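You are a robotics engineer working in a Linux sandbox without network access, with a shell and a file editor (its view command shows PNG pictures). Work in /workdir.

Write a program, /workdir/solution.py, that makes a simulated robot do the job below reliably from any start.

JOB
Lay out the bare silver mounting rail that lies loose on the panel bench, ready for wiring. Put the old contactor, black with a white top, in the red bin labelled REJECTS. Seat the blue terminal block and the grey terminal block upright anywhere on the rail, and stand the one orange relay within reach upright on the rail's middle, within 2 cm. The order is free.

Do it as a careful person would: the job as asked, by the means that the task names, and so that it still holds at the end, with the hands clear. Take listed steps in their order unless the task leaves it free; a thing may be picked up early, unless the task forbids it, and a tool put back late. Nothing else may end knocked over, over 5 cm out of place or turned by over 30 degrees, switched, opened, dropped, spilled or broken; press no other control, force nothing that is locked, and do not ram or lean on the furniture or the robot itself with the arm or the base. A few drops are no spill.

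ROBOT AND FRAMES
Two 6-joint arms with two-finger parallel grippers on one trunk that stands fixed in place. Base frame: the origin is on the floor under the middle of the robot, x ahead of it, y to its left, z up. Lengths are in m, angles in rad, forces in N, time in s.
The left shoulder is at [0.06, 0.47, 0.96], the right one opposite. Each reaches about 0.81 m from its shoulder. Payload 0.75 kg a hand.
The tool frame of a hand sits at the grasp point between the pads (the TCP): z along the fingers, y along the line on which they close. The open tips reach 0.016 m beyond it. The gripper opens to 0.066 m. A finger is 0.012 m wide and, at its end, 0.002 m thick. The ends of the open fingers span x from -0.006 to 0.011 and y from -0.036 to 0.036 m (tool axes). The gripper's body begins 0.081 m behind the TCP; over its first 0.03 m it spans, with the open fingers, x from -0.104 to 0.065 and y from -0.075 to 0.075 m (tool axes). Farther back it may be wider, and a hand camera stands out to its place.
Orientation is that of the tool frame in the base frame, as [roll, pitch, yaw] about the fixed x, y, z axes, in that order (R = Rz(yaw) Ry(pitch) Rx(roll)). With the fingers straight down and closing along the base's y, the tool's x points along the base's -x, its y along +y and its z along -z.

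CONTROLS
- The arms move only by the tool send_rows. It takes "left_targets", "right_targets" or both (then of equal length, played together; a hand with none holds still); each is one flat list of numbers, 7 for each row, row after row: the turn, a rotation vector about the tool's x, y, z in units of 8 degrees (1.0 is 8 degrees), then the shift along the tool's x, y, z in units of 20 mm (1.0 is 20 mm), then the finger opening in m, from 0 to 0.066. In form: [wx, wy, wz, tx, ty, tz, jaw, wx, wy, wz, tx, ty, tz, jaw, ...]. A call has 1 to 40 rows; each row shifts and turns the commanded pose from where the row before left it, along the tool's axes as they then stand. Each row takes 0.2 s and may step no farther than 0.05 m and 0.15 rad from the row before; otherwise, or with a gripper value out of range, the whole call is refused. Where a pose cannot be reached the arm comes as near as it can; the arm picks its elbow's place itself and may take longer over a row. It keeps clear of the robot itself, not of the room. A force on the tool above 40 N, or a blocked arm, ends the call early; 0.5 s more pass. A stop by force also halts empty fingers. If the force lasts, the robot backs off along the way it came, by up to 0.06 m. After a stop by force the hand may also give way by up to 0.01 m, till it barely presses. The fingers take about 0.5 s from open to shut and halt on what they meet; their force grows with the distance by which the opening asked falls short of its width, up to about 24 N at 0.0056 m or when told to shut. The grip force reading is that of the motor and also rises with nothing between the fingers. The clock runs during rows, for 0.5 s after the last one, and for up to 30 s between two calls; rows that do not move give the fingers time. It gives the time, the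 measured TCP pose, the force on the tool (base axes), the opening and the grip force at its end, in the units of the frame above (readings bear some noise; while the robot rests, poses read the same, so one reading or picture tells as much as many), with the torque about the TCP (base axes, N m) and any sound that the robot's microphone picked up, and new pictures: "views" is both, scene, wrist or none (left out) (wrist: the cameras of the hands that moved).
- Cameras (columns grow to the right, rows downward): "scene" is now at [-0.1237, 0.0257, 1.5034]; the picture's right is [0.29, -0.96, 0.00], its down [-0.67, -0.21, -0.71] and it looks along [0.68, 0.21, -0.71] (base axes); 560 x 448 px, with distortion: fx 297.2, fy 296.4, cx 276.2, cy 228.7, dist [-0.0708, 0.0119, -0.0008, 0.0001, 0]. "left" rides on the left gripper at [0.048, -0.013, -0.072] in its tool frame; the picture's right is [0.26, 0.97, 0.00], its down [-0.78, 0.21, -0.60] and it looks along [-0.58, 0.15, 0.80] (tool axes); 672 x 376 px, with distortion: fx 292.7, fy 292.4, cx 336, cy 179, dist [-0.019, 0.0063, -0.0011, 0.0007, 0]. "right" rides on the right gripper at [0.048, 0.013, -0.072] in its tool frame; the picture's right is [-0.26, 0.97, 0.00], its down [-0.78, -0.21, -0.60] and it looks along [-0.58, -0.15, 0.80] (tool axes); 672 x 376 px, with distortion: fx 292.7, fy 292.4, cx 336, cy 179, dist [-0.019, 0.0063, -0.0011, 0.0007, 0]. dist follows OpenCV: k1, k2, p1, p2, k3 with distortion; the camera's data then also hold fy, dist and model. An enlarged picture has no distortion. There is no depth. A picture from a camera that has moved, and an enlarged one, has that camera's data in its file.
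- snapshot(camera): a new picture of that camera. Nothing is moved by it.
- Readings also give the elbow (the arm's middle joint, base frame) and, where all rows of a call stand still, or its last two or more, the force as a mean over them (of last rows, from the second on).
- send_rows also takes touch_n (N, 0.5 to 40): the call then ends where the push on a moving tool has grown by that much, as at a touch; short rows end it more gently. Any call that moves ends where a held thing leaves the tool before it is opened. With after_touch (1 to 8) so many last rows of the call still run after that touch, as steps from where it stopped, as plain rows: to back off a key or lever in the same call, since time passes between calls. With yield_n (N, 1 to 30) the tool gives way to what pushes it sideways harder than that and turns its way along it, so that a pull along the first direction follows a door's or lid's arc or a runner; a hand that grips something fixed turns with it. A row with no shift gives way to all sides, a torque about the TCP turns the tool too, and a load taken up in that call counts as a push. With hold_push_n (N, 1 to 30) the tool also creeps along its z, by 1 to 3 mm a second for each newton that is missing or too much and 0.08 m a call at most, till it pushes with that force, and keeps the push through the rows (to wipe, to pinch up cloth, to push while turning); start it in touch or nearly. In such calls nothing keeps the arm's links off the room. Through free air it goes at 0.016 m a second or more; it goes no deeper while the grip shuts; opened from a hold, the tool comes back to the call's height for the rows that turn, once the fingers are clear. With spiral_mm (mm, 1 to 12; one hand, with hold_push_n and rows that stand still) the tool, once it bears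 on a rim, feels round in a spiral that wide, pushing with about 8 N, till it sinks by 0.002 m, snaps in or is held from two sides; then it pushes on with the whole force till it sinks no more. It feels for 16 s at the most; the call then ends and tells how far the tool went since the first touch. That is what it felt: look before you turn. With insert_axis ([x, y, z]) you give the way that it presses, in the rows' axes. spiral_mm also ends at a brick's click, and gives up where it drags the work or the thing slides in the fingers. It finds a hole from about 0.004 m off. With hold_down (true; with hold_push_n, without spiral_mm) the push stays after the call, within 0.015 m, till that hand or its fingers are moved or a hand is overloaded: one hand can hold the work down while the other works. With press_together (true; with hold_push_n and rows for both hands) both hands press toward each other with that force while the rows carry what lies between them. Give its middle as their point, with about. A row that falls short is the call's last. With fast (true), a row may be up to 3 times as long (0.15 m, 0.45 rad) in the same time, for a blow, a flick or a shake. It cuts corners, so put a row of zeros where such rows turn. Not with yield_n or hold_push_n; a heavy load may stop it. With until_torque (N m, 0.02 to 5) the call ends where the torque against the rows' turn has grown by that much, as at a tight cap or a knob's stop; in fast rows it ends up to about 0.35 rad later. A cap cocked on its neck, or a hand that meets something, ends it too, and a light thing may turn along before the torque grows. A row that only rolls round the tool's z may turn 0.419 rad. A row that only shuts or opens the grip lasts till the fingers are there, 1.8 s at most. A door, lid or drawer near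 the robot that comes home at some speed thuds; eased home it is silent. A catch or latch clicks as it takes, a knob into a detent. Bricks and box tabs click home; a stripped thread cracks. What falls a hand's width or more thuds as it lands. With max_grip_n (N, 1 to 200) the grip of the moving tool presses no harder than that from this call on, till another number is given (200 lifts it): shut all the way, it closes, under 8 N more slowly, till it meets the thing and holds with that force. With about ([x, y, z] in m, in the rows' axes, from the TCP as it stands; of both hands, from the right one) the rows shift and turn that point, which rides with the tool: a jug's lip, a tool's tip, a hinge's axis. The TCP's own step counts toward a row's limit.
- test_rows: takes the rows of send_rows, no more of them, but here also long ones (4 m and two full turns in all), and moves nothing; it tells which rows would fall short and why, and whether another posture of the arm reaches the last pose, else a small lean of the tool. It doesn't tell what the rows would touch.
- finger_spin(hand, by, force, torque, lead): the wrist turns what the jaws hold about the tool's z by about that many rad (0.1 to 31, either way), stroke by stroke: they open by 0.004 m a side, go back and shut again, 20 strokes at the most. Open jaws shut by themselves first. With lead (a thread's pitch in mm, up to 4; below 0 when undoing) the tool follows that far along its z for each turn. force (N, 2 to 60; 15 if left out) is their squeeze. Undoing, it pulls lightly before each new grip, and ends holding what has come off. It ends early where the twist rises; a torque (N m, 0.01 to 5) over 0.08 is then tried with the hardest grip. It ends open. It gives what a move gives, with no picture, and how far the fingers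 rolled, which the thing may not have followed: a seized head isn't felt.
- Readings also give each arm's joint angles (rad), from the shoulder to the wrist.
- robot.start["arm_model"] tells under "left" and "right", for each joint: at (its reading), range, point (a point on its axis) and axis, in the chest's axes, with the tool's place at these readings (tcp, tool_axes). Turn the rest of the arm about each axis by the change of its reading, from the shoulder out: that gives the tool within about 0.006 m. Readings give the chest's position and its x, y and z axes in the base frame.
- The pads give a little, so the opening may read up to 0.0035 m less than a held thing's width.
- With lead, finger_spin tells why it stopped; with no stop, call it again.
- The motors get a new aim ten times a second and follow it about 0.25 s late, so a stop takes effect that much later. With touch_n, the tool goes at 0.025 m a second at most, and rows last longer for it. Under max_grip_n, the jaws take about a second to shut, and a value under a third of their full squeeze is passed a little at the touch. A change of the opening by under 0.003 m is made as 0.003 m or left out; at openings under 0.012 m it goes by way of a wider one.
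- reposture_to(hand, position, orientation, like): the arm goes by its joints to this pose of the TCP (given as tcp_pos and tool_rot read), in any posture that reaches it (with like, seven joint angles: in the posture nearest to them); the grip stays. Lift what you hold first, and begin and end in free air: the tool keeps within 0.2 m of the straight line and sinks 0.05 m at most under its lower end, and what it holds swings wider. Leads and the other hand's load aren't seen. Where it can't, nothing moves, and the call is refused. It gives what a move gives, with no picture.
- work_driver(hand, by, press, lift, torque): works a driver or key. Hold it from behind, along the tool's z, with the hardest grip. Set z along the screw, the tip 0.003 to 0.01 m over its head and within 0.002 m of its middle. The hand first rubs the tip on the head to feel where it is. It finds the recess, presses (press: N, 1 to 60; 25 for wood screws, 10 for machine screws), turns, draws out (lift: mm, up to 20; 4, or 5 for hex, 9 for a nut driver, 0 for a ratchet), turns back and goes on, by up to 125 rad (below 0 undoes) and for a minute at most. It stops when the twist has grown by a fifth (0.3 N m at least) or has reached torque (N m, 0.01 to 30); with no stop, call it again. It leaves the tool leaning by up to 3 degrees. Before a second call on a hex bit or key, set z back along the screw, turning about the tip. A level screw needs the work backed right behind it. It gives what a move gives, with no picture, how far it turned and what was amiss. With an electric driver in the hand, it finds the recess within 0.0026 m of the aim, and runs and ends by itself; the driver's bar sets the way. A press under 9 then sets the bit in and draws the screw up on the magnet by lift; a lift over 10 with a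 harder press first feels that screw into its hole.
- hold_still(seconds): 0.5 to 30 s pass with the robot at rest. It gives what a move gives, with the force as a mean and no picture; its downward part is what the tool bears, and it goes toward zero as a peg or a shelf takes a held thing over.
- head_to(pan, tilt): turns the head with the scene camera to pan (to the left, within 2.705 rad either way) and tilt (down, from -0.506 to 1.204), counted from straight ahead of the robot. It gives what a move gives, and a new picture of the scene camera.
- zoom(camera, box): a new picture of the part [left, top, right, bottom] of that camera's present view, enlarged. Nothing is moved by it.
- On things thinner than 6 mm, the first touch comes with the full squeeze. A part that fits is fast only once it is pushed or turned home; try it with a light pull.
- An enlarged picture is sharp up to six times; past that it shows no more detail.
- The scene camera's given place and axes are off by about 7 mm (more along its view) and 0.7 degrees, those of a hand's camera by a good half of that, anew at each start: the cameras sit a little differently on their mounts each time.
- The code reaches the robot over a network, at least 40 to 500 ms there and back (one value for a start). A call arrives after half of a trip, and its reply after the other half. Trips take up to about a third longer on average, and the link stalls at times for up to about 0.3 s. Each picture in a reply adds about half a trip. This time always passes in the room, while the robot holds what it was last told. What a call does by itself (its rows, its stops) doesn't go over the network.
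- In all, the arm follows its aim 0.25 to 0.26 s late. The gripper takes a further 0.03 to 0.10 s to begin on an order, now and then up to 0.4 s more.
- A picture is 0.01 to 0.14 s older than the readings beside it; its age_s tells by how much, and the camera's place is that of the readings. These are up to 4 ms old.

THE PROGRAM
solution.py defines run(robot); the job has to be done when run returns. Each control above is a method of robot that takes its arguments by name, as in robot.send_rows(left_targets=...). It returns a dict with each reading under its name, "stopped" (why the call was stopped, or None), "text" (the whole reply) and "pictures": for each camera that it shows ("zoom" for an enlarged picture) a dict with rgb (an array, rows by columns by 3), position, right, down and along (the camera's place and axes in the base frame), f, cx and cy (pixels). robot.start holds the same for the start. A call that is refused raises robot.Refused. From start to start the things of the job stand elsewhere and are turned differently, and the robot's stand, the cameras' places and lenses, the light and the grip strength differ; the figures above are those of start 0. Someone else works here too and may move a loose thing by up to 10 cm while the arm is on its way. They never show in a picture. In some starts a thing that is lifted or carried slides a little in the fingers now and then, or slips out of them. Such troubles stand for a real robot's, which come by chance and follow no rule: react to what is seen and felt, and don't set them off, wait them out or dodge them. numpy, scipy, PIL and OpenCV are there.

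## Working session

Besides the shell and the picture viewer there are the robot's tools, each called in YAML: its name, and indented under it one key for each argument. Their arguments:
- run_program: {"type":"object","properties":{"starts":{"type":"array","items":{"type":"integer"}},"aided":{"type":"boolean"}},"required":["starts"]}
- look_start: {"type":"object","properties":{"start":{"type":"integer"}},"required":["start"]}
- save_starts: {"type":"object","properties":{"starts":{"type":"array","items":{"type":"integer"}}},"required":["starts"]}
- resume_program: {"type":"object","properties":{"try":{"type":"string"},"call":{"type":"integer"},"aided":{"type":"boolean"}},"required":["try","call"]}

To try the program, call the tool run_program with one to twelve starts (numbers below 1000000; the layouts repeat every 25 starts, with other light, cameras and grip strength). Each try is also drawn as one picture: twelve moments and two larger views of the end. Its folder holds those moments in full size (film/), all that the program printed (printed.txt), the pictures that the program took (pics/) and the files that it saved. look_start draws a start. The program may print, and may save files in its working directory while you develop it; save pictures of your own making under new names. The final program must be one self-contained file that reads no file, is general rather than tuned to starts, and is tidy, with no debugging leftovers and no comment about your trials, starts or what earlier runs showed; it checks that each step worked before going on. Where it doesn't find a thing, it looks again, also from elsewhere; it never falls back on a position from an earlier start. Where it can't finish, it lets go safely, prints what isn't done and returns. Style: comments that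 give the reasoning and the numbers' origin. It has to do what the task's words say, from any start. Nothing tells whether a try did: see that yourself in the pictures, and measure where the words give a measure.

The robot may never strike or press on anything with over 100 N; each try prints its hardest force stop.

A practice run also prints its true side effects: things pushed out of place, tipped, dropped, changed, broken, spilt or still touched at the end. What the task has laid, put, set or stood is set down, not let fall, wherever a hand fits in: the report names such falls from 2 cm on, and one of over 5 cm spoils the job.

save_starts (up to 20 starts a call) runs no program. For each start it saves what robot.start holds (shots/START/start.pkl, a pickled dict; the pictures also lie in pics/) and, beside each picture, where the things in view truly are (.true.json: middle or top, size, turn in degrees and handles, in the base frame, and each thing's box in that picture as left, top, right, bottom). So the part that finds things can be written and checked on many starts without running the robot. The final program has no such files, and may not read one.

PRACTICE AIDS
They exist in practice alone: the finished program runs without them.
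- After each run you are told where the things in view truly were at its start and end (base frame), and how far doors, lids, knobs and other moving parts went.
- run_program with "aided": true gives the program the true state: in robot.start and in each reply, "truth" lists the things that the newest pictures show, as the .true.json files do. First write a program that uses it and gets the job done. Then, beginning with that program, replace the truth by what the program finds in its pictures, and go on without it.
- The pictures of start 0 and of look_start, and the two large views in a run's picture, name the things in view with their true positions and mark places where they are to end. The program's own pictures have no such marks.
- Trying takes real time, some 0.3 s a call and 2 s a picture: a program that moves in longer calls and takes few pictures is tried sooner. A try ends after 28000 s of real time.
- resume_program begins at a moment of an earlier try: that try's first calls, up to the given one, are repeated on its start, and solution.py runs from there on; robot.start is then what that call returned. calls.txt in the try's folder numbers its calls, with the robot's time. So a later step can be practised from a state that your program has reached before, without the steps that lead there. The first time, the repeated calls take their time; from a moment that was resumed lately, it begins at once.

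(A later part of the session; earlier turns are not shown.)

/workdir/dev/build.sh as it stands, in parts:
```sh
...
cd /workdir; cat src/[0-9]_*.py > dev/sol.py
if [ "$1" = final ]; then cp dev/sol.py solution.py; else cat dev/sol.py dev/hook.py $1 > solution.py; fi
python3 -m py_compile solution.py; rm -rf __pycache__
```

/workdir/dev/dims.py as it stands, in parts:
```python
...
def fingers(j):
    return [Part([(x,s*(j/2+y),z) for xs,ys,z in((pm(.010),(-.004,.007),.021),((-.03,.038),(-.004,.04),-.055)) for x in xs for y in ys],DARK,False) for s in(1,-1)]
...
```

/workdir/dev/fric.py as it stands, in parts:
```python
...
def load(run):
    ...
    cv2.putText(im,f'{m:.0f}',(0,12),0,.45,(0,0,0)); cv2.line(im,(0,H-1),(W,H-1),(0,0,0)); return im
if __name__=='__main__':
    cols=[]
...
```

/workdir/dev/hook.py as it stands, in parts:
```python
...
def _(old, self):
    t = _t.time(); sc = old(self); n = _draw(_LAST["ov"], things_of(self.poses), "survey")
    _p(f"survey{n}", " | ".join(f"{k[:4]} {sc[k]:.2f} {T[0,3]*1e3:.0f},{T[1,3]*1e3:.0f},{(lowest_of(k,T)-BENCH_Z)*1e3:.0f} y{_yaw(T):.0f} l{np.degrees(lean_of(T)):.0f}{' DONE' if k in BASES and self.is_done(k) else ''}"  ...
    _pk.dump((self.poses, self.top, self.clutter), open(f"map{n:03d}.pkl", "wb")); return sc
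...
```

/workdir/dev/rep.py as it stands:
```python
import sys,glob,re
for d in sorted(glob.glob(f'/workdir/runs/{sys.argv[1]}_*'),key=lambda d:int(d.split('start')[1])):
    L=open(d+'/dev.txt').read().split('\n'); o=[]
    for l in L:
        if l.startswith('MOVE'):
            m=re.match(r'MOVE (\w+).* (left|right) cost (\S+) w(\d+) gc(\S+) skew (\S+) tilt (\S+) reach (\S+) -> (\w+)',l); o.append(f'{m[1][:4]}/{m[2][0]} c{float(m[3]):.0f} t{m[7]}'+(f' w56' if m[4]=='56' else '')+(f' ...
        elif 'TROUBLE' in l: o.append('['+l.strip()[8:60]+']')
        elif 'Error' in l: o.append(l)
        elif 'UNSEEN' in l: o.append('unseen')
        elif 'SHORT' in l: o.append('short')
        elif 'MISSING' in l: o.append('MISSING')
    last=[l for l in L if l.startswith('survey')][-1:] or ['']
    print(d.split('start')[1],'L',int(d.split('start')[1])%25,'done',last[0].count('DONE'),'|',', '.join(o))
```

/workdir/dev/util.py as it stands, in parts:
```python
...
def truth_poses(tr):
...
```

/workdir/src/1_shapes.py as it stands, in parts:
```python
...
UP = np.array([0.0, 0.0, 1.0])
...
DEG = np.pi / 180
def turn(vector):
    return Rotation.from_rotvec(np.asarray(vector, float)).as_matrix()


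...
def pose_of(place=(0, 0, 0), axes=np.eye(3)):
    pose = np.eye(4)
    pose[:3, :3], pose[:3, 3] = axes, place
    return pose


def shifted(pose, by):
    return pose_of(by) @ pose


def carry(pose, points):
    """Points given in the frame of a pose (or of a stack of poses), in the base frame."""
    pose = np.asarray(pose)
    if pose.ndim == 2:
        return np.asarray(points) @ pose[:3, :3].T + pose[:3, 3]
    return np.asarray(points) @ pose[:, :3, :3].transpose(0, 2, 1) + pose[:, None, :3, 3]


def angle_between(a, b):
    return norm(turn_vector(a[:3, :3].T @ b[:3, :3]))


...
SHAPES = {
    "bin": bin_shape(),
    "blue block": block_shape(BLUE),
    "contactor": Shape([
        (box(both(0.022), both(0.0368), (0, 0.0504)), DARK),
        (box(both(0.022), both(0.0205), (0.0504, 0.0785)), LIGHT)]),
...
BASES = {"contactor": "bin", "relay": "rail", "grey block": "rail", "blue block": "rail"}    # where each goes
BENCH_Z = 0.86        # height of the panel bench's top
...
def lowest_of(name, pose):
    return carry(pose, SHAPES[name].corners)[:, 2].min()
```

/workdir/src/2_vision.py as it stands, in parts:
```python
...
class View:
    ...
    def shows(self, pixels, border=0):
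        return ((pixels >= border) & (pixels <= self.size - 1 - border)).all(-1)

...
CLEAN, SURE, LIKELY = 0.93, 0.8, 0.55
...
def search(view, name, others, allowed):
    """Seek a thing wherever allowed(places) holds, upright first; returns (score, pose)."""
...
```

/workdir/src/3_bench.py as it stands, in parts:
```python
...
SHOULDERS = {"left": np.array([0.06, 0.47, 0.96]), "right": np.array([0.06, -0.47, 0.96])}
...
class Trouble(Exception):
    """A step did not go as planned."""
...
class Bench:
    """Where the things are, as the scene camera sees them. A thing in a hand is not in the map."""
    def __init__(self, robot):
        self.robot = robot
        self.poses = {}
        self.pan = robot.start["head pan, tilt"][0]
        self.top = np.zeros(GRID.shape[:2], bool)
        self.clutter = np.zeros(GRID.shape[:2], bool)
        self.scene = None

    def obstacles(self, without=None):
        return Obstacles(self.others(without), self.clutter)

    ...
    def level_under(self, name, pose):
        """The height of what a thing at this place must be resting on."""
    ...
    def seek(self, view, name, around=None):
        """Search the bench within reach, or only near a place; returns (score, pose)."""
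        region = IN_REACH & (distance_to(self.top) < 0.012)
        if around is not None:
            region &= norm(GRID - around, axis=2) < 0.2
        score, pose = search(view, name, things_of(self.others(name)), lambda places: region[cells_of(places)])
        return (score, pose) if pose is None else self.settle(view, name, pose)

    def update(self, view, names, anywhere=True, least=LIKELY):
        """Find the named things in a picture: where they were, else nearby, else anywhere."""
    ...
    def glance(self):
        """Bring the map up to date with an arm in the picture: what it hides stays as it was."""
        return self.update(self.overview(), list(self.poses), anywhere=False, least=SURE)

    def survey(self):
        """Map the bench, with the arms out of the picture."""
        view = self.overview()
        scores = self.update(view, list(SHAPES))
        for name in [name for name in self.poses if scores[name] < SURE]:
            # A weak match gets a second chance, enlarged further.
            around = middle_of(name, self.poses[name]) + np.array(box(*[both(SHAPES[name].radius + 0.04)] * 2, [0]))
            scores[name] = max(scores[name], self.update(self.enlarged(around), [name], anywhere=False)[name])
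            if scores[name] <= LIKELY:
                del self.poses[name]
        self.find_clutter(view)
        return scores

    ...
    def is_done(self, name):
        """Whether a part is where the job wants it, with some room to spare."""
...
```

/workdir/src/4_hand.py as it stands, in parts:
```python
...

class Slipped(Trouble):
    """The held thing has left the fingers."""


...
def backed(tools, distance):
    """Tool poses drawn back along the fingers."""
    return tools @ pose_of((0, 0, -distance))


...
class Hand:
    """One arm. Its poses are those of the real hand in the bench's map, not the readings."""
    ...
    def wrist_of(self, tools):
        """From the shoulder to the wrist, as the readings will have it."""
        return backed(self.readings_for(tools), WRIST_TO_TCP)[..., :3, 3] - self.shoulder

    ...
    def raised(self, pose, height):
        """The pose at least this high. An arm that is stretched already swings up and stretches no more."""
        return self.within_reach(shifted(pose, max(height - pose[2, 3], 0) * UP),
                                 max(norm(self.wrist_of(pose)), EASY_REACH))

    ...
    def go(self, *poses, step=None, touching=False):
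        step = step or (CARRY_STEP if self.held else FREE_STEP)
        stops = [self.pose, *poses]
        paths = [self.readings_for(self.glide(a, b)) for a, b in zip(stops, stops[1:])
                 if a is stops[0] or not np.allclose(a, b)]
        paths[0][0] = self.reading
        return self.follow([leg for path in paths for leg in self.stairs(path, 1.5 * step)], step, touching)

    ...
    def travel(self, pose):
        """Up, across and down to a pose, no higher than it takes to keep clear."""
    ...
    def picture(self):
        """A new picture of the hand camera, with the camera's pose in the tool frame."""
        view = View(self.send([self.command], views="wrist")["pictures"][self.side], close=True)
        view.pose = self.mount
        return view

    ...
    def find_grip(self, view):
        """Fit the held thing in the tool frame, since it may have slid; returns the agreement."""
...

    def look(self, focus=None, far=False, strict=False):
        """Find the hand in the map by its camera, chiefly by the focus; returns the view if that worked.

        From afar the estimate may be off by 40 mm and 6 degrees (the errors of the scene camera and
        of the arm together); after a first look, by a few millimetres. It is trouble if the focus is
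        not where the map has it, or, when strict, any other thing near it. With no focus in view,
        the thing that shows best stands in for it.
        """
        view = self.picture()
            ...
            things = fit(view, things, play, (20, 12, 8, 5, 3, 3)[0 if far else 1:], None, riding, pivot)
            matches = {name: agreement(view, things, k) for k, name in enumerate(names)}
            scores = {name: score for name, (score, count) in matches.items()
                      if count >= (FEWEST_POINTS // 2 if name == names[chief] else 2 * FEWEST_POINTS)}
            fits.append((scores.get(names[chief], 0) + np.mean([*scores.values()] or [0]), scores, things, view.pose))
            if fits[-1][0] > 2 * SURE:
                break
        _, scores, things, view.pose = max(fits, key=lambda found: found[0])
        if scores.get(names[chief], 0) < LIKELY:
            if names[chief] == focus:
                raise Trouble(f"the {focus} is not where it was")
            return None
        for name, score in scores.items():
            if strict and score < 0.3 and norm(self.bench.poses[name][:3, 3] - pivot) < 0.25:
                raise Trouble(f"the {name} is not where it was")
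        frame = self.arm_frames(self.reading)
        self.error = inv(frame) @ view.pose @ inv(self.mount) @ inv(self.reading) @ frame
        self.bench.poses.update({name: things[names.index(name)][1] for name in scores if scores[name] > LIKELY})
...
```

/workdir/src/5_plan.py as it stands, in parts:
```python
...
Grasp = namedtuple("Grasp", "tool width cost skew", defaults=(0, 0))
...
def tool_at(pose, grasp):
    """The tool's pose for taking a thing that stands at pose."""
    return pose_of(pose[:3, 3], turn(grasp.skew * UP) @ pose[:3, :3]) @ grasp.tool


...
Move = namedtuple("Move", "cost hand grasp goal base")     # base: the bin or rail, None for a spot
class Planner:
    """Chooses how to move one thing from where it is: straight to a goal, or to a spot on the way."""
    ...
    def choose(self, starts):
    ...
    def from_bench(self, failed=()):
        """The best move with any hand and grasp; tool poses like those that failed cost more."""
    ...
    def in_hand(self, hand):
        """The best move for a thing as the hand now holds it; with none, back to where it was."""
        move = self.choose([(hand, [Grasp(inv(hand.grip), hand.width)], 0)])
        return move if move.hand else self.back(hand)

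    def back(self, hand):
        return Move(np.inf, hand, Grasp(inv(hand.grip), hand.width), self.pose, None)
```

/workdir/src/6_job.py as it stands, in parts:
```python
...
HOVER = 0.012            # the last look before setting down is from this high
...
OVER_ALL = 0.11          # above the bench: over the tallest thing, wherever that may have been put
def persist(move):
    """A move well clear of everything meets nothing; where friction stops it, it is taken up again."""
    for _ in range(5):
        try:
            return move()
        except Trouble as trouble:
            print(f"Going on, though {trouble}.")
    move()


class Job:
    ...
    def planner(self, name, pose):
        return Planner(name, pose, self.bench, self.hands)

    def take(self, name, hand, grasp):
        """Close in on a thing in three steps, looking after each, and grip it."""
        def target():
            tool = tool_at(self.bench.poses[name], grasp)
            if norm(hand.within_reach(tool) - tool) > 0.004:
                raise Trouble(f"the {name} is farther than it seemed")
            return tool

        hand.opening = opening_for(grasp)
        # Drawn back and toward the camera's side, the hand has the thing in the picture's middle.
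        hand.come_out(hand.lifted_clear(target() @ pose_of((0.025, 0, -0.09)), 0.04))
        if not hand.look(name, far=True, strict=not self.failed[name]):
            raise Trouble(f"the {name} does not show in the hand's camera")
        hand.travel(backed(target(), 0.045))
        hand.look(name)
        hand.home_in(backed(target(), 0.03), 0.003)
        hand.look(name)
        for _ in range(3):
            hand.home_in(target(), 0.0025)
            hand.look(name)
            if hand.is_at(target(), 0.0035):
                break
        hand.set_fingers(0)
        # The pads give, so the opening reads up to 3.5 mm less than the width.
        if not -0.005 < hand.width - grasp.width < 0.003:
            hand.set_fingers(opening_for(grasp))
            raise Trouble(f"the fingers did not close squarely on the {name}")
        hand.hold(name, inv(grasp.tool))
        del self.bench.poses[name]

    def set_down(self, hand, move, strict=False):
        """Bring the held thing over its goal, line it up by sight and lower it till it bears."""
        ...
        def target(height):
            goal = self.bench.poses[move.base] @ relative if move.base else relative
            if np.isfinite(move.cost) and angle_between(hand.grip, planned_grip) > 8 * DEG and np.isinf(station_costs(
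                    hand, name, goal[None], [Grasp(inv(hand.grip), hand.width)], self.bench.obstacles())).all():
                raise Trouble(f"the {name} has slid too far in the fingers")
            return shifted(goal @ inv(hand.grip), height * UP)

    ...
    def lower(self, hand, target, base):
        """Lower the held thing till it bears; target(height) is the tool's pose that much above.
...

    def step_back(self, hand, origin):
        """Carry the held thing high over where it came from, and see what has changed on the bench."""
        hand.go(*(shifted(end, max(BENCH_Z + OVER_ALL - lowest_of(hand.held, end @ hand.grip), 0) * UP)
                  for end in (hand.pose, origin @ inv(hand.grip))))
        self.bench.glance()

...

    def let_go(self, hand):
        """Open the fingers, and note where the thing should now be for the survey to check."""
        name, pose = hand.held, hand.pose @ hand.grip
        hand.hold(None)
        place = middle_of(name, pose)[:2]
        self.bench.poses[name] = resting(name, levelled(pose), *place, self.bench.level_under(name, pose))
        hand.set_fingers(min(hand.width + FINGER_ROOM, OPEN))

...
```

```bash
cd /workdir && grep -n "MOVE\|look\|survey\|TROUBLE\|fingers" runs/015_start119/dev.txt | cut -c1-230 | sed -n 1,70p
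```

```text
7:survey1 bin 1.00 671,196,-0 y0 l0 | blue 0.95 366,-7,-0 y49 l0 | cont 0.93 530,-66,-0 y111 l0 | rela 0.96 544,-185,-0 y-5 l0 | rail 1.00 490,4,0 y37 l0 | grey 1.00 580,5,-0 y18 l0  7s
8:MOVE contactor left cost 13.0 w41 gc1 skew 0 tilt -52 reach 0.568 -> bin [671.  195.7]
10:  look2 contactor far  dp [ 8.2 14.7 -3.3] dr [ 0.5 -0.1  1.5] cont0.94/183 rela0.88/43 rail1.00/140 grey0.55/29 fing1.00/115
12:  look3 contactor   dp [-0.7  1.4 -1.1] dr [ 0.1 -0.2  0. ] cont0.93/229 rela0.95/38 rail1.00/147 grey0.65/23 fing1.00/115
15:  look4 contactor   dp [-0.3 -0.  -0.6] dr [-0.1 -0.1  0. ] cont0.93/246 rela0.90/52 rail1.00/220 grey0.70/20 fing1.00/115
17:  look5 contactor   dp [-0.7 -0.5 -0.8] dr [ 0.1 -0.3 -0. ] cont0.83/290 rela1.00/68 rail1.00/84 grey0.46/28 fing0.96/115
18:  fingers 0 -> 41.6
23: TROUBLE(set) the left arm was stopped
28:  look6 None   dp [ 1.  -1.2 -1. ] dr [-0.  0. -0.] rail1.00/52 fing0.92/54 held0.92/244 dgrip [-0. -0.  0.] [ 0.  0. -0.] low -0.1 lean 18.5
30:  look7 None   dp [-0.2  0.2  0.1] dr [-0.   0.1 -0.1] rail1.00/51 fing0.89/55 held0.92/244 dgrip [-0.  -0.1 -0.3] [ 0.2 -0.2  0. ] low -0.7 lean 17.5
32:  look8 None   dp [-0.5 -0.6 -0.4] dr [-0.  0. -0.] rail1.00/50 fing0.89/55 held0.91/246 dgrip [-0.5 -0.2 -0.8] [ 0.3 -0.8  0.1] low -1.0 lean 19.2
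34:  look9 None   dp [-0.  -0.1  0.1] dr [0.1 0.1 0.1] rail1.00/51 fing0.89/55 held0.92/247 dgrip [-0.1 -0.1 -0.1] [ 0.  -0.1  0. ] low -0.9 lean 18.8
35:  fingers 66 -> 65.7
38:survey10 bin 1.00 671,196,-0 y0 l0 | blue 1.00 366,-7,-0 y49 l0 | rela 0.96 544,-185,0 y-5 l0 | rail 0.90 489,5,0 y38 l0 | grey 0.82 582,11,-0 y24 l90 | cont 0.67 508,-32,0 y122 l0  11s
39:MOVE contactor left cost 12.0 w41 gc1 skew 0 tilt 45 reach 0.551 -> bin [655.1 195.6]
41:  look11 contactor far  dp [ 7.9  2.8 -8.3] dr [-2.7 -1.5 -2. ] rela0.95/28 rail0.55/70 grey0.21/54 cont0.66/145 fing0.95/115
43:  look12 contactor   dp [-2.2  0.1  2.3] dr [-0.1  0.2  0.1] rela0.93/56 grey0.12/59 cont0.68/180 fing0.99/115
47:  look13 contactor   dp [-0.5  1.1  0.4] dr [-0.1  0.  -0.1] rela0.92/49 grey0.11/63 cont0.76/200 fing0.96/115
50:  look14 contactor   dp [-0.9 -1.4  1.8] dr [-0.7 -0.  -0.8] rela0.71/23 grey0.03/82 cont0.72/256 fing0.98/96
51:  fingers 0 -> 41.9
55:  look15 bin far  dp [ 0.6  2.8 -1. ] dr [ 0.2  0.4 -0.6] bin1.00/50 fing0.96/59 held0.75/255 dgrip [ 0.5 -0.4  0.1] [ 0.4 -0.3  0.1] low 65.8 lean 1.7
57:  look16 bin   dp [ 0.2 -1.2  2.9] dr [-0.2  0.6 -0.2] bin0.90/117 fing0.97/59 held0.81/254 dgrip [ 0.2  0.2 -0.6] [-0.3  1.  -0. ] low 24.2 lean 2.3
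60:  look17 bin   dp [-1.1 -0.5  1.2] dr [0.  0.4 0.1] bin0.92/119 fing0.96/59 held0.80/247 dgrip [-0.1  0.1  0.1] [-0.2 -0.1 -0.1] low 14.9 lean 0.8
62:  look18 bin   dp [-3.9  0.9  1.9] dr [0.7 0.2 0. ] bin0.89/136 fing1.00/59 held0.79/232 dgrip [ 0.2  0.1 -0.1] [-0.1  0.2 -0.1] low 7.7 lean 0.9
64:  look19 bin   dp [ 0.1 -1.2 -0.2] dr [0.3 0.3 0. ] bin0.96/123 fing0.92/59 held0.78/236 dgrip [-0.2 -0.   0.4] [ 0.  -0.2 -0. ] low 6.3 lean 1.6
65:  fingers 66 -> 65.9
68:survey20 bin 1.00 671,196,-0 y0 l0 | blue 1.00 366,-7,-0 y49 l0 | rela 1.00 544,-185,0 y-4 l0 | rail 1.00 489,5,-0 y37 l0 | grey 0.80 582,11,-0 y49 l90 | cont 0.86 659,182,3 y88 l0 DONE  1s
69:MOVE relay right cost 4.0 w35 gc0 skew 0 tilt 37 reach 0.511 -> rail [488.9   5.4]
71:  look21 relay far  dp [17.5 10.7 15.6] dr [ 6.5 -0.2 -4.6] bin0.92/109 blue0.93/55 rela1.00/73 rail0.93/72 grey0.16/36 cont0.40/37 fing0.95/109
73:  look22 relay   dp [ 0.1  0.5 -1.7] dr [-0.2  0.1 -0.1] bin0.93/111 blue1.00/26 rela0.97/148 rail0.98/49 grey0.35/38 cont0.39/40 fing0.98/109
76:  look23 relay   dp [-0.2  0.7 -0.1] dr [0.1 0.3 0.1] bin0.92/119 rela0.98/164 rail0.97/40 grey0.31/30 cont0.66/46 fing1.00/109
78:  look24 relay   dp [ 1.1 -0.6 -0.1] dr [ 0.   0.  -0.3] bin0.86/51 rela0.86/203 rail0.95/22 grey0.13/18 cont0.56/41 fing1.00/109
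79:  fingers 0 -> 35.1
83:  look25 rail far  dp [  4.9  -4.4 -11.5] dr [-0.7  1.1  1.4] bin0.92/32 rail1.00/43 cont0.85/32 fing1.00/51 held0.89/203 dgrip [-0.1 -0.1  0.3] [ 0.2 -0.5  0.1] low 30.1 lean 1.3
85:  look26 rail   dp [-2.  -1.1 -0.7] dr [0.1 0.2 0.2] bin0.96/35 rail1.00/24 cont0.84/34 fing0.99/53 held0.74/204 dgrip [ 1.7 -0.  -1. ] [0.1 3.7 0.2] low 25.4 lean 4.8
90:  look27 rail   dp [ 0.5 -2.6 -0. ] dr [-0.1 -0.  -0.2] bin0.92/26 rail0.97/31 fing0.98/50 held0.89/205 dgrip [-1.  -0.1  0.1] [ 0.2 -2.2 -0.1] low 18.5 lean 2.6
92:  look28 rail   dp [-1.   0.6  0. ] dr [0.  0.  0.1] bin0.99/34 rail1.00/23 cont0.89/31 fing1.00/50 held0.89/205 dgrip [-0.1 -0.1  0.2] [ 0.1 -0.3  0.1] low 16.5 lean 0.2
94:  look29 rail   dp [-0.  -0.   0.4] dr [-0.  -0.  -0.1] bin0.92/40 rail0.90/21 cont0.71/35 fing1.00/52 held0.82/208 dgrip [ 1.4  0.2 -0.6] [-0.4  3.1  0.2] low 6.9 lean 2.8
95:  fingers 59 -> 59.1
98:survey30 bin 1.00 671,196,-0 y0 l0 | blue 1.00 366,-7,-0 y49 l0 | rail 0.99 489,6,-0 y37 l0 | grey 0.83 582,10,-0 y66 l90 | cont 0.82 658,181,3 y90 l0 DONE | rela 0.92 484,2,7 y-51 l0 DONE  1s
99:MOVE grey block right cost 18.4 w16 gc4 skew 0 tilt -38 reach 0.565 -> rail [433.3 -37. ]
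101:  look31 grey block far  dp [-9.5 -1.  -7.5] dr [-0.5  0.7  2.5] bin1.00/138 blue1.00/28 rail1.00/185 grey0.68/78 rela0.95/56 fing0.98/103
103:  look32 grey block   dp [-7.2 -5.6  1.2] dr [-1.  -0.5  0.3] bin0.04/92 rail0.78/130 grey0.79/78 rela0.66/77 fing1.00/103
108:  look33 grey block   dp [-1.4 -1.9  4. ] dr [-0.3  0.1  0.6] bin0.10/96 rail0.68/100 grey0.81/84 rela0.20/107 fing1.00/103
110:  look34 grey block   dp [-0.2  0.2 -1.5] dr [-0.1 -0.3  0.3] bin0.69/90 rail0.58/72 grey0.87/101 rela0.22/99 fing1.00/103
111:  fingers 0 -> 14.8
115:  look35 rail far  dp [18.2 11.9 16.8] dr [ 3.1 -0.8 -2.7] bin1.00/150 blue1.00/66 rail0.98/118 cont0.83/29 rela0.93/131 fing0.93/61 held0.76/79 dgrip [ 5.   0.3 -2.9] [-1.4 20.2  0.3] low 57.2 lean 18.5
116: TROUBLE(set) the grey block has slid too far in the fingers
120:  look36 rail far  dp [ 5.2 -2.5  1.2] dr [-0.2 -0.2 -1.4] bin0.98/119 blue0.94/62 rail0.96/152 cont0.78/35 rela0.91/122 fing0.93/58 held0.81/84 dgrip [-0.5  0.3 -0.8] [-0.1 -1.6  0.3] low 38.6 lean 2.0
122:  look37 rail   dp [ 1.9 -0.6 -0.3] dr [-0.4 -0.3 -0.4] bin1.00/79 blue1.00/75 rail0.78/170 rela0.92/155 fing0.94/59 held0.82/84 dgrip [-0.5  0.   0.1] [-0.1 -0.7  0.2] low 21.7 lean 1.5
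123:  look38 rail   dp [-0.1 -0.1 -0.5] dr [-0.1  0.1  0. ] bin1.00/79 blue0.99/72 rail0.85/172 rela0.92/155 fing0.92/58 held0.83/85 dgrip [-0.3  0.  -0.3] [ 0.1 -0.7  0.1] low 21.2 lean 1.8
125:  look39 rail   dp [-0.  -0.3 -0.6] dr [0.  0.1 0. ] bin1.00/74 blue0.97/67 rail0.84/154 rela0.93/186 fing0.99/62 held0.88/81 dgrip [-0.  -0.2  1.5] [-0.3  0.7 -0.2] low 18.7 lean 0.6
127:  look40 rail   dp [ 1.  -0.4  0.3] dr [ 0.1 -0.1  0.1] bin1.00/77 blue0.96/83 rail0.82/159 rela0.92/158 fing0.90/58 held0.85/82 dgrip [-0.7  0.3 -1.1] [-0.  -1.9  0.2] low 18.9 lean 3.0
129:  look41 rail   dp [-0.8  0.4 -0.1] dr [-0.  -0.1  0.1] bin1.00/78 blue0.98/93 rail0.89/160 rela0.90/162 fing0.90/59 held0.79/83 dgrip [-1.2  0.5 -0.2] [-0.6 -2.3  0.1] low 19.2 lean 3.5
130: TROUBLE(set) the grey block does not go down
134:  look42 rail far  dp [-3.9  2.3 -1.5] dr [0.4 0.3 0.8] bin1.00/105 blue0.98/42 rail1.00/142 rela0.87/149 fing0.92/53 held0.91/94 dgrip [-0.3 -0.2 -0. ] [ 0.4 -0.6 -0.2] low 38.9 lean 0.8
136:  look43 rail   dp [ 1.  -0.9 -0.3] dr [ 0.   0.1 -0.3] bin0.97/80 blue0.96/49 rail0.80/150 rela0.88/179 fing0.96/53 held0.84/92 dgrip [-1.2 -0.2  1.6] [-0.1 -3.2 -0. ] low 25.2 lean 3.4
138:  look44 rail   dp [-0.6  0.2 -0.3] dr [0.1 0.1 0. ] bin1.00/76 blue0.99/43 rail0.83/154 rela0.86/174 fing0.97/54 held0.82/90 dgrip [-0.7 -0.1  0.8] [-0.1 -0.  -0.2] low 20.5 lean 1.2
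140:  look45 rail   dp [ 0.3 -0.4 -0.4] dr [ 0.2  0.1 -0.1] bin1.00/82 blue1.00/42 rail0.82/152 rela0.92/167 fing0.96/52 held0.87/87 dgrip [-0.7  0.7 -1.6] [-0.8  1.5 -0.1] low 19.9 lean 1.1
142:  look46 rail   dp [ 0.3 -0.3 -0.1] dr [-0.  -0.2 -0.5] bin1.00/90 blue1.00/54 rail0.92/147 rela0.91/158 fing1.00/53 held0.81/86 dgrip [-1.   0.2  0.2] [-0.6 -0.8 -0. ] low 20.0 lean 1.5
143: TROUBLE(set) the grey block does not go down
147:  look47 None far  dp [-11.4  -8.5 -22.9] dr [-1.   1.9  2.2] bin1.00/118 rail0.99/128 fing0.98/57 held0.87/86 dgrip [-0.2 -0.2  0.5] [ 0.4 -0.3 -0.2] low 56.5 lean 87.4
149:  look48 None   dp [ 1.9 -0.7 -0.3] dr [-0.1  0.7  0.1] bin1.00/181 rail0.98/55 cont0.00/28 rela0.93/67 fing0.98/56 held0.85/84 dgrip [-0.4 -0.1  0.1] [ 0.1 -0.9 -0.2] low 36.5 lean 89.0
151:  look49 None   dp [ 0.4 -1.1 -1.1] dr [ 0.1  0.5 -0.2] bin1.00/152 rail0.98/65 rela0.95/75 fing0.98/56 held0.85/84 dgrip [ 0. -0. -0.] [ 0.1  0.1 -0.1] low 10.3 lean 89.1
153:  look50 None   dp [ 0.5 -1.  -1.1] dr [ 0.2  0.2 -0.1] bin1.00/155 rail0.98/57 rela0.97/72 fing0.98/56 held0.84/83 dgrip [ 0.1 -0.   0.1] [ 0.   0.2 -0. ] low 6.2 lean 91.1
155:  look51 None   dp [-0.2  0.1 -0.7] dr [0.2 0.1 0.1] bin1.00/151 rail0.98/60 rela0.94/72 fing0.98/56 held0.85/86 dgrip [ 0.3  0.  -0.3] [0.1 0.6 0.1] low 5.7 lean 91.3
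156:  fingers 39 -> 38.6
159:survey52 bin 1.00 671,196,-0 y0 l0 | blue 1.00 366,-7,-0 y49 l0 | rail 1.00 486,15,-0 y37 l0 | cont 0.82 658,181,3 y90 l0 DONE | rela 0.92 481,14,7 y-51 l0 DONE | grey 0.85 575,13,-0 y85 l90  1s
160:MOVE grey block right cost 25.6 w16 gc10 skew 30 tilt 45 reach 0.528 -> rail [424.6 -32.2]
162:  look53 grey block far FAIL dp [ 3.2  9.6 15.9] dr [-0.4 -1.6 -1.4] bin0.64/107 rail0.03/70 cont0.51/38 rela0.25/71 grey0.36/76 fing0.90/109
```

```bash
cd /workdir && python3 - <<'E'
import glob,re
import numpy as np
far={};near={}
for d in sorted(glob.glob('runs/01[1245]_*')):
    for l in open(d+'/dev.txt'):
        m=re.match(r'\s+look(\d+) (contactor|relay|grey block|blue block|rail|bin) (far)? (FAIL|UNSEEN)?',l)
        if m:
            s=re.search(m[2][:4]+r'(\d\.\d\d)/(\d+)',l)
            (far if m[3] else near).setdefault(m[2],[]).append((float(s[1]) if s else -1,m[4] or '',d[5:],m[1]))
for n,D in(('far',far),('near',near)):
    for k,v in D.items():
        a=np.array([x[0] for x in v if not x[1] and x[0]>=0])
        print(n,k,len(v),np.percentile(a,[0,10,50,90]).round(2),[x for x in v if x[1] or 0<=x[0]<0.75][:8])
E
```

```text
far contactor 40 [0.56 0.83 0.96 0.99] [(0.56, '', '012_start121', '2'), (0.51, 'FAIL', '015_start115', '2'), (0.66, '', '015_start119', '11')]
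far bin 11 [0.91 0.91 0.93 0.98] []
far relay 19 [0.75 0.91 0.99 1.  ] []
far rail 45 [0.89 0.97 1.   1.  ] [(0.14, 'FAIL', '012_start120', '21')]
far grey block 27 [0.56 0.67 0.98 1.  ] [(0.68, '', '015_start119', '31'), (0.36, 'FAIL', '015_start119', '53'), (0.56, '', '015_start119', '55'), (0.1, 'FAIL', '015_start119', '58'), (0.22, 'FAIL', '015_start119', '60'), (0.12, 'FAIL', '015_start119', '62'), (0.22, 'FAIL', '015_start119', '64'), (0.05, 'FAIL', '015_start119', '66')]
far blue block 14 [0.86 0.87 0.96 1.  ] []
near contactor 114 [0.68 0.75 0.86 0.95] [(0.73, '', '011_start23', '5'), (0.74, '', '012_start107', '22'), (0.74, '', '012_start111', '5'), (0.02, 'FAIL', '012_start111', '8'), (0.72, '', '012_start111', '50'), (0.74, '', '012_start114', '4'), (0.73, '', '012_start119', '5'), (0.68, '', '015_start119', '12')]
near bin 32 [0.71 0.89 0.95 0.99] [(0.71, '', '012_start107', '24')]
near relay 58 [0.75 0.88 0.97 1.  ] []
near rail 148 [0.69 0.87 0.98 1.  ] [(0.73, '', '011_start23', '22'), (0.69, '', '012_start114', '14')]
near grey block 59 [0.57 0.83 0.97 1.  ] [(0.57, '', '012_start107', '39'), (0.73, '', '012_start114', '20'), (0.69, '', '015_start111', '33'), (0.28, 'FAIL', '015_start111', '34'), (0.46, 'FAIL', '015_start119', '56')]
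near blue block 44 [0.77 0.82 0.94 1.  ] []
```

```bash
cd /workdir && cp -r src dev/src_v015b && python3 - <<'E'
import re
def sub(f, a, b, n=1):
    s=open(f).read(); assert s.count(a)==n, (f, a, s.count(a)); open(f,'w').write(s.replace(a,b))
H='src/4_hand.py'; J='src/6_job.py'; P='src/5_plan.py'; B='src/3_bench.py'
sub(H,'''class Slipped(Trouble):
    """The held thing has left the fingers."""''','''class Slipped(Exception):
    """The held thing has left the fingers, so there is no use in trying the step again."""''')
sub(H,'def look(self, focus=None, far=False, strict=False):','def look(self, focus=None, far=False, strict=False, least=LIKELY):')
sub(H,'if scores.get(names[chief], 0) < LIKELY:\n            if names','if scores.get(names[chief], 0) < least:\n            if names')
sub(P,'''        """The best move for a thing as the hand now holds it; with none, back to where it was."""
        move = self.choose([(hand, [Grasp(inv(hand.grip), hand.width)], 0)])
        return move if move.hand else self.back(hand)

    def back(self, hand):
        return Move(np.inf, hand, Grasp(inv(hand.grip), hand.width), self.pose, None)
''','''        """The best move for a thing as the hand now holds it."""
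        return self.choose([(hand, [Grasp(inv(hand.grip), hand.width)], 0)])
''')
sub(J,'''    def take(self, name, hand, grasp):''','''    def size_up(self, name, hand):
        """The first look at a thing; returns whether it shows.

        The scene camera can mistake how a small part lies. So where it matches poorly, it is sought
        afresh in the hand's picture, which is sharper and from another side.
        """
        strict = not self.failed[name]
        try:
            return hand.look(name, far=True, strict=strict, least=SURE)
        except Trouble:
            mapped = self.bench.poses.pop(name)
        try:
            view = hand.look(far=True)
            score, pose = self.bench.seek(view, name, mapped[:3, 3]) if view else (0, None)
        finally:
            self.bench.poses[name] = mapped
        if score > SURE and apart(name, pose, mapped) > 0.01:
            self.bench.poses[name], self.bench.seen_close = pose, name
            raise Trouble(f"the {name} is not as it seemed")
        return hand.look(name, far=True, strict=strict)

    def take(self, name, hand, grasp):''')
sub(J,'if not hand.look(name, far=True, strict=not self.failed[name]):','if not self.size_up(name, hand):')
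sub(J,'if np.isfinite(move.cost) and angle_between(hand.grip, planned_grip)','if angle_between(hand.grip, planned_grip)')
s=open(J).read()
a=s.index('    def step_back(self'); b=s.index('    def let_go(self')
s=s[:a]+'''    def step_back(self, hand, taken_at):
        """Carry the held thing high over where it was taken, and see what has changed on the bench."""
        ends = [hand.raised(end, BENCH_Z + OVER_ALL + end[2, 3] - lowest_of(hand.held, end @ hand.grip))
                for end in (hand.pose, taken_at)]
        hand.go(*ends)
        self.bench.glance()

    def put_back(self, hand, taken_at):
        """Lower the held thing where it was taken, with the hand as it was then: that the arm surely reaches."""
        def target(height):
            pose = taken_at @ hand.grip
            return shifted(taken_at, (self.bench.level_under(hand.held, pose) - lowest_of(hand.held, pose) + height) * UP)

        persist(lambda: hand.travel(target(HOVER)))
        persist(lambda: self.lower(hand, target, None))

    def deliver(self, hand, origin):
        """Lift the gripped thing and set it down, planning anew after each trouble; failing that, put it back."""
        taken_at = hand.pose
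        persist(hand.withdraw)
        for attempt in range(4):
            try:
                if attempt:
                    self.step_back(hand, taken_at)
                hand.find_grip(hand.picture())
                move = self.planner(hand.held, origin).in_hand(hand)
                if not move.hand:
                    break
                return self.set_down(hand, move, strict=not attempt)
            except Trouble as trouble:
                print(f"Trying again, as {trouble}.")
        self.put_back(hand, taken_at)

'''+s[b:]
open(J,'w').write(s)
sub(J,'''        except Trouble as trouble:
            print(f"Looking again''','''        except (Trouble, Slipped) as trouble:
            print(f"Looking again''')
sub('src/1_shapes.py','''    return carry(pose, SHAPES[name].corners)[:, 2].min()
''','''    return carry(pose, SHAPES[name].corners)[:, 2].min()


def apart(name, pose, other):
    """How far a thing's corners lie from those at another pose; turns that look alike count for nothing."""
    corners = SHAPES[name].corners
    return norm(carry(pose, corners)[:, None] - carry(other, corners), axis=2).min(1).max()
''')
sub(B,'''        self.scene = None

''','''        self.scene = None
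        self.seen_close = None       # a thing that a hand has just seen better than the next survey can

''')
sub(B,'''        scores = self.update(view, list(SHAPES))
        for name in [name for name in self.poses if scores[name] < SURE]:''','''        scores = self.update(view, [name for name in SHAPES if name != self.seen_close])
        self.seen_close = None
        for name in [name for name in self.poses if scores.get(name, 1) < SURE]:''')
sub('dev/hook.py','{sc[k]:.2f}','{sc.get(k, 9):.2f}')
E
dev/build.sh; cat > dev/t_plan.py <<'E'
from util import *
import json
extra={0:(0.651,0.287,102),1:(0.724,0.213,67),2:(0.704,0.15,134),6:(0.715,0.334,165)}
P0,top,cl=pickle.load(open('map_25.pkl','rb'))
def setup(s):
    th={}
    for c in ['scene','left','right']:
        for t in json.load(open(f'../shots/{s}/pics/000_{c}.true.json'))['things']: th[(t['name'],tuple(t.get('centre',t.get('top',()))))]=t
    tp=truth_poses(th.values())
    if 'bin' not in tp:
        x,y,a=extra.get(s,(0.68,0.25,17*s)); tp['bin']=pose_of((x,y,BENCH_Z),turn((0,0,a*DEG)))
    class R:
        start=pickle.load(open(f'../shots/{s}/start.pkl','rb'))
        class Refused(Exception): pass
        def reposture_to(**k): raise R.Refused()
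    b=Bench(R); b.poses=tp; b.top=top if s!=12 else pickle.load(open('map_37.pkl','rb'))[1]
    return b,[Hand(R,k,b) for k in SHOULDERS]
if __name__=='__main__':
  for s in [int(a) for a in sys.argv[1:]] or range(25):
    b,hands=setup(s); o='';t0=time.time()
    for n in BASES:
        o+=' | '+n[:3]
        for k in range(3):
            m=Planner(n,b.poses[n],b,hands).from_bench()
            if m.hand is None: o+=' NONE';break
            T=tool_at(b.poses[n],m.grasp); G=m.goal@m.grasp.tool
            rr=lambda T,h: 1e3*max(norm(m.hand.wrist_of(T)),norm(m.hand.wrist_of(shifted(backed(T,0.015),h*UP))))
            o+=f' {m.hand.side[0]}{m.cost:.0f}/g{m.grasp.cost:.0f}/{np.degrees(np.arcsin(T[2,0]))*-1:.0f}/{rr(T,0.02):.0f}>{rr(G,0.075 if m.base=="bin" else 0.02):.0f}'
            b.poses[n]=m.goal
            if b.is_done(n): break
    print(s,o,f'{time.time()-t0:.0f}s',flush=True)
E
cd dev; export OMP_NUM_THREADS=1; (python3 t_plan.py $(seq 0 12) > o1.txt 2>&1 &) ; python3 t_plan.py $(seq 13 24) > o2.txt 2>&1; sleep 20; cat o1.txt o2.txt
```

```text
0  | con l8/g0/38/545>536 | rel r3/g0/30/488>540 | gre r14/g8/38/553>499 | blu r6/g0/38/558>535 1s
1  | con r30/g0/45/432>539 l12/g1/45/530>575 | rel r2/g0/22/531>459 | gre r18/g7/45/575>510 | blu r7/g0/-15/575>503 4s
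2  | con l16/g1/-53/562>569 | rel r3/g0/30/531>541 | gre r10/g0/45/554>569 | blu l15/g10/30/547>533 1s
3  | con r21/g0/22/493>543 l6/g1/45/397>532 | rel r3/g0/30/398>532 | gre r15/g4/45/576>547 | blu l14/g4/30/557>569 4s
4  | con l20/g0/53/571>577 | rel r7/g0/30/561>487 | gre r3/g0/23/530>529 | blu l3/g0/38/501>536 1s
5  | con l3/g1/22/523>534 | rel r2/g0/30/499>535 | gre r18/g7/38/582>437 | blu l4/g0/30/455>544 1s
6  | con l6/g1/45/526>539 | rel r5/g0/45/479>531 | gre r12/g7/37/561>482 | blu l2/g0/22/462>527 1s
7  | con l16/g1/60/576>543 | rel r6/g0/45/556>429 | gre l18/g4/38/597>463 | blu l2/g0/22/491>526 1s
8  | con l6/g1/38/555>529 | rel r3/g0/30/547>443 | gre r12/g0/45/586>415 | blu r9/g2/23/574>461 1s
9  | con l18/g0/-53/556>543 | rel r12/g2/37/475>573 | gre r10/g4/45/543>535 | blu r9/g0/45/381>569 1s
10  | con r24/g1/38/457>544 l6/g1/45/451>531 | rel r2/g0/22/478>523 | gre l21/g7/38/590>477 | blu l15/g0/45/465>591 4s
11  | con l6/g0/-38/545>530 | rel r10/g4/22/525>538 | gre r24/g10/45/572>518 | blu l17/g4/7/580>509 6s
12  | con l2/g0/-0/530>393 | rel l2/g0/15/540>380 | gre l1/g0/-0/521>397 | blu l1/g0/-8/429>482 1s
13  | con l19/g1/-53/591>436 | rel r1/g0/22/530>516 | gre r11/g7/30/558>417 | blu l3/g0/30/486>535 1s
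14  | con l11/g1/45/542>560 | rel r3/g0/30/524>544 | gre r20/g6/45/575>519 | blu r14/g0/38/594>504 1s
15  | con r32/g1/-53/560>547 l8/g1/45/565>525 | rel r3/g0/30/507>544 | gre NONE | blu l2/g0/15/477>540 4s
16  | con l7/g0/45/514>553 | rel r84/g0/30/480>533 r83/g0/30/533>533 r83/g0/30/533>533 | gre l61/g12/60/595>454 l6/g0/30/532>564 | blu l81/g0/22/511>551 l80/g0/30/523>523 l80/g0/30/523>523 16s
17  | con l8/g1/52/537>552 | rel r11/g0/45/589>504 | gre r18/g7/38/591>454 | blu l2/g0/30/475>535 0s
18  | con r22/g0/38/505>534 l4/g0/30/496>534 | rel r8/g2/30/566>439 | gre r4/g0/30/545>454 | blu l8/g0/30/575>475 5s
19  | con l15/g1/-53/573>529 | rel r3/g0/30/479>540 | gre r20/g2/-37/584>559 | blu l12/g2/37/564>540 1s
20  | con r22/g0/38/536>522 l6/g1/38/460>556 | rel r4/g0/30/446>547 | gre NONE | blu l10/g4/45/531>531 6s
21  | con l7/g1/45/527>537 | rel r20/g0/38/545>509 l3/g0/22/553>472 | gre l19/g0/53/573>470 | blu l28/g2/22/481>593 10s
22  | con l10/g0/45/541>564 | rel r9/g2/30/455>548 | gre r12/g7/38/546>447 | blu l2/g0/22/468>523 1s
23  | con l6/g1/38/494>555 | rel r4/g0/30/500>555 | gre r4/g0/38/457>535 | blu l3/g0/15/493>545 1s
24  | con r12/g1/53/493>562 | rel r11/g2/15/518>547 | gre r13/g7/30/571>414 | blu l39/g4/22/569>587 7s
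```

```bash
cd /workdir/dev && export OMP_NUM_THREADS=1 && cat > t14.py <<'E'
from t_plan import *
for s in [int(a) for a in sys.argv[1:]]:
    b,hands=setup(s)
    print(s,' | '.join(f'{n} {T[0,3]*1e3:.0f},{T[1,3]*1e3:.0f} y{yaw(T):.0f}' for n,T in b.poses.items()))
E
python3 t14.py $(seq 0 24); python3 rep.py 012; python3 rep.py 015; grep -h "survey1 " ../runs/012_start11[56]/dev.txt ../runs/015_start1*/dev.txt
```

```text
0 contactor 431,-65 y-135 | rail 491,-20 y-56 | relay 492,-130 y74 | blue block 308,68 y128 | grey block 599,-121 y148 | bin 651,287 y102
1 contactor 373,-191 y-124 | rail 399,-92 y123 | relay 586,-203 y116 | blue block 414,2 y103 | grey block 672,-105 y-73 | bin 724,213 y67
2 contactor 571,-23 y118 | rail 465,8 y43 | relay 611,-267 y-111 | blue block 332,-54 y38 | grey block 693,-199 y-169 | bin 704,150 y134
3 contactor 508,-169 y124 | bin 662,187 y-110 | rail 481,-21 y-144 | relay 525,-371 y88 | blue block 346,-71 y-121 | grey block 643,-71 y-178
4 contactor 471,-124 y-135 | bin 573,230 y-24 | rail 453,-56 y-135 | relay 616,-152 y142 | blue block 421,13 y-13 | grey block 608,-256 y-168
5 contactor 344,-22 y-61 | bin 573,261 y37 | rail 472,-6 y42 | relay 526,-143 y-174 | blue block 369,129 y-117 | grey block 582,-21 y-26
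6 contactor 515,14 y-67 | rail 467,57 y-135 | relay 579,-187 y59 | blue block 487,203 y1 | grey block 602,-63 y-63 | bin 715,334 y165
7 contactor 426,-112 y79 | bin 710,202 y-137 | rail 370,-13 y36 | relay 629,-76 y-63 | blue block 474,125 y113 | grey block 574,11 y-90
8 contactor 515,-7 y146 | rail 359,-43 y133 | relay 530,-92 y81 | bin 616,241 y9 | blue block 373,52 y16 | grey block 659,-93 y7
9 contactor 463,-117 y-135 | bin 703,221 y-40 | rail 501,50 y-29 | relay 575,-240 y-6 | blue block 272,-18 y-90 | grey block 480,-32 y-64
10 contactor 511,-144 y-153 | rail 410,-18 y-15 | relay 536,-240 y6 | blue block 518,204 y97 | grey block 620,101 y99 | bin 680,250 y170
11 contactor 399,-82 y9 | bin 636,279 y-34 | rail 339,50 y51 | relay 583,-218 y115 | blue block 356,-2 y-138 | grey block 608,-30 y173
12 contactor 520,302 y3 | bin 348,532 y-108 | rail 390,272 y-90 | relay 609,322 y-102 | blue block 317,191 y-169 | grey block 548,414 y-40
13 contactor 424,-146 y154 | rail 433,-37 y-135 | relay 525,-109 y36 | bin 584,225 y45 | blue block 374,23 y-93 | grey block 580,-90 y-34
14 contactor 353,-84 y76 | bin 671,136 y61 | rail 462,12 y128 | relay 542,-119 y-115 | blue block 388,156 y-130 | grey block 581,17 y28
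15 contactor 608,-75 y-107 | rail 453,18 y155 | relay 553,-139 y-53 | blue block 440,147 y116 | grey block 641,120 y88 | bin 680,250 y-105
16 contactor 467,-32 y-136 | rail 595,131 y-47 | relay 532,-162 y23 | blue block 455,74 y-18 | grey block 660,-35 y154 | bin 680,250 y-88
17 contactor 499,-59 y-41 | bin 653,189 y-76 | rail 479,13 y-136 | relay 710,-148 y-162 | blue block 496,121 y-52 | grey block 629,-47 y-61
18 contactor 442,-168 y49 | bin 578,185 y-46 | rail 334,-34 y-22 | relay 644,-179 y33 | blue block 475,68 y30 | grey block 587,-249 y-38
19 contactor 523,-81 y-69 | rail 482,-10 y36 | relay 536,-202 y178 | blue block 357,-19 y-132 | grey block 574,-10 y-163 | bin 680,250 y-37
20 contactor 612,-177 y147 | rail 511,-24 y-134 | relay 535,-322 y-114 | blue block 594,82 y-32 | grey block 637,5 y-12 | bin 680,250 y-20
21 contactor 468,1 y94 | rail 486,165 y-28 | relay 620,-134 y-76 | blue block 358,33 y-35 | grey block 665,62 y-43 | bin 680,250 y-3
22 contactor 500,-35 y-152 | bin 705,298 y-72 | rail 442,32 y-135 | relay 541,-233 y112 | blue block 395,80 y158 | grey block 620,-153 y150
23 contactor 385,-21 y104 | bin 615,116 y47 | rail 462,30 y-37 | relay 555,-177 y-84 | blue block 248,-16 y-65 | grey block 411,-111 y-79
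24 contactor 441,-175 y116 | bin 462,129 y57 | rail 460,-64 y-135 | relay 520,-190 y-38 | blue block 409,-29 y-8 | grey block 601,-112 y-27
37 L 12 done 4 | cont/l c2 t0, rela/l c1 t15, grey/l c1 t0, blue/l c1 t-8
107 L 7 done 4 | cont/l c9 t52, [take) the left arm stopped: stopped in row 7 (left h], cont/l c10 t53, [set) the left arm stopped: stopped in row 11 (left h], cont/l c10 t-45, [take) the contactor slipped out], cont/l c10 t45, [set) the left arm stopped: stopped in row 7 (left ha], rela/r c4 t45, grey/l c11 t45 s15, grey/l c2 t15, blue/l c2 t15
111 L 11 done 4 | cont/l c5 t-30, [set) the left arm stopped: stopped in row 15 (left h], cont/l c4 t30, [take) the contactor is not where it was], cont/l c14 t52, [take) the left arm stopped: stopped in row 7 (left h], cont/l c15 t45, [take) the left arm stopped: stopped in row 9 (left h], cont/l c11 t-37, [take) the left arm stopped: stopped in row 5 (left h], cont/l c13 t-37, [take) the left arm stopped: stopped in row 3 (left h], cont/l c15 t-37, [set) the left arm stopped: stopped in row 15 (left h], [set) the left arm stopped: stopped in row 11 (left h], [set) the left arm stopped: stopped in row 9 (left ha], [set) the left arm stopped: stopped in row 9 (left ha], cont/l c15 t30, [take) the contactor slipped out], cont/l c16 t30, [set) the left arm stopped: stopped in row 16 (left h], [set) the left arm stopped: stopped in row 7 (left ha], cont/l c15 t53, [take) the contactor is farther than it seemed], cont/l c16 t-30, rela/r c9 t15, grey/r c14 t45 s15, blue/l c11 t-7
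114 L 14 done 4 | cont/l c9 t45, [set) the left arm stopped: stopped in row 4 (left ha], rela/r c2 t30, grey/r c13 t45, blue/r c9 t37
115 L 15 done 3 | cont/r c43 t-45>spot, short, short, [set) the right arm stopped: stopped in row 5 (right ], MISSING, rela/r c2 t22, MISSING, grey/l c14 t45 w56, MISSING, blue/l c20 t22>spot, MISSING, blue/r c4 t30, MISSING
116 L 16 done 2 | cont/l c13 t37, [set) the left arm stopped: stopped in row 3 (left ha], MISSING, rela/r c18 t8>spot, MISSING, rela/l c4 t22, grey/r c47 t60 s30>spot, short, unseen, unseen, short, short, short, unseen, short, short, short, short, unseen, short, [set) the right arm stopped: stopped in row 15 (right]
119 L 19 done 0 | cont/l c9 t-45, [take) the left arm stopped: stopped in row 5 (left h], cont/l c8 t45, [take) the left arm stopped: stopped in row 8 (left h], cont/l c11 t45, [take) the left arm stopped: stopped in row 5 (left h], cont/l c10 t-45, short, short, short, short, short, short, [set) the left arm refused: row 14 steps farther than]
120 L 20 done 4 | cont/r c23 t30>spot, cont/l c8 t-45, [set) the left arm stopped: stopped in row 8 (left ha], rela/r c3 t30, [set) the rail is not where it was], [set) the relay slipped out], rela/r c90 t7>spot, rela/r c23 t-37>spot, [set) the relay could not be lined up], rela/r c2 t30, grey/l c36 t-45, [set) the left arm stopped: stopped in row 17 (left h], blue/l c10 t38
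121 L 21 done 1 | cont/l c6 t-37, rela/r c19 t60
111 L 11 done 4 | cont/l c6 t-37, rela/r c10 t22, grey/r c20 t45 s15, grey/l c4 t30, [take) the grey block is not where it was], grey/l c6 t-30, blue/r c8 t30
115 L 15 done 4 | cont/r c54 t-52>spot, [take) the relay is not where it was], cont/r c57 t-52>spot, cont/l c30 t-53, [set) the left arm was stopped], [set) the left arm was stopped], cont/l c28 t-53, cont/l c28 t-53, [set) the left arm was stopped], rela/r c3 t30, grey/l c15 t45 w56, blue/l c26 t30>spot, blue/r c7 t37
119 L 19 done 2 | cont/l c13 t-52, [set) the left arm was stopped], cont/l c12 t45, rela/r c4 t37, grey/r c18 t-38, [set) the grey block has slid too far in the fingers], [set) the grey block does not go down], [set) the grey block does not go down], grey/r c26 t45 s30, [take) the grey block is not where it was], grey/r c28 t45 s30, [take) the grey block is not where it was], grey/r c32 t-37, [take) the grey block is not where it was], grey/r c33 t45 s30, [take) the grey block is not where it was], grey/r c35 t-38, [take) the grey block is not where it was], grey/r c35 t45 s30, [take) the grey block is not where it was], grey/r c38 t-38, [take) the grey block is not where it was], grey/r c38 t45 s30, [take) the grey block is not where it was], grey/r c42 t45 s30, [take) the grey block is not where it was], grey/r c41 t-38, [set) the grey block has slid too far in the fingers], [set) the right arm fell short], [set) the right arm fell short]
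120 L 20 done 4 | cont/r c29 t37>spot, cont/l c12 t-45, cont/l c14 t45, [set) the left arm was stopped], rela/r c4 t30, blue/l c9 t38, grey/l c43 t-45
survey1 bin 1.00 815,389,0 y133 l0 | blue 1.00 449,148,0 y115 l0 | cont 0.94 617,-78,0 y72 l0 | rela 0.97 559,-141,0 y37 l0 | rail 0.99 460,18,0 y155 l0 | grey 1.00 654,119,0 y88 l0  6s
survey1 bin 0.96 701,252,-0 y120 l0 | blue 0.94 455,70,0 y162 l0 | cont 0.99 468,-36,-0 y45 l0 | rela 1.00 535,-165,0 y24 l0 | rail 1.00 595,128,0 y134 l0 | grey 1.00 663,-37,0 y154 l0  17s
survey1 bin 0.87 642,281,0 y-35 l0 | blue 1.00 356,-0,0 y42 l0 | cont 0.94 399,-81,0 y-171 l0 | rela 0.86 585,-221,0 y23 l0 | rail 0.98 340,51,0 y50 l0 | grey 1.00 612,-29,0 y-6 l0  6s
survey1 bin 1.00 815,389,0 y133 l0 | blue 1.00 449,148,0 y115 l0 | cont 0.94 617,-78,0 y72 l0 | rela 0.97 559,-141,0 y36 l0 | rail 1.00 460,18,0 y155 l0 | grey 1.00 654,118,0 y87 l0  6s
survey1 bin 1.00 671,196,-0 y0 l0 | blue 0.95 366,-7,-0 y49 l0 | cont 0.93 530,-66,-0 y111 l0 | rela 0.96 544,-185,-0 y-5 l0 | rail 1.00 490,4,0 y37 l0 | grey 1.00 580,5,-0 y18 l0  7s
survey1 bin 1.00 712,183,0 y81 l0 | blue 1.00 601,86,0 y149 l0 | cont 0.99 622,-174,0 y147 l0 | rela 1.00 544,-322,0 y64 l0 | rail 1.00 518,-22,0 y46 l0 | grey 1.00 646,9,0 y170 l0  7s
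```

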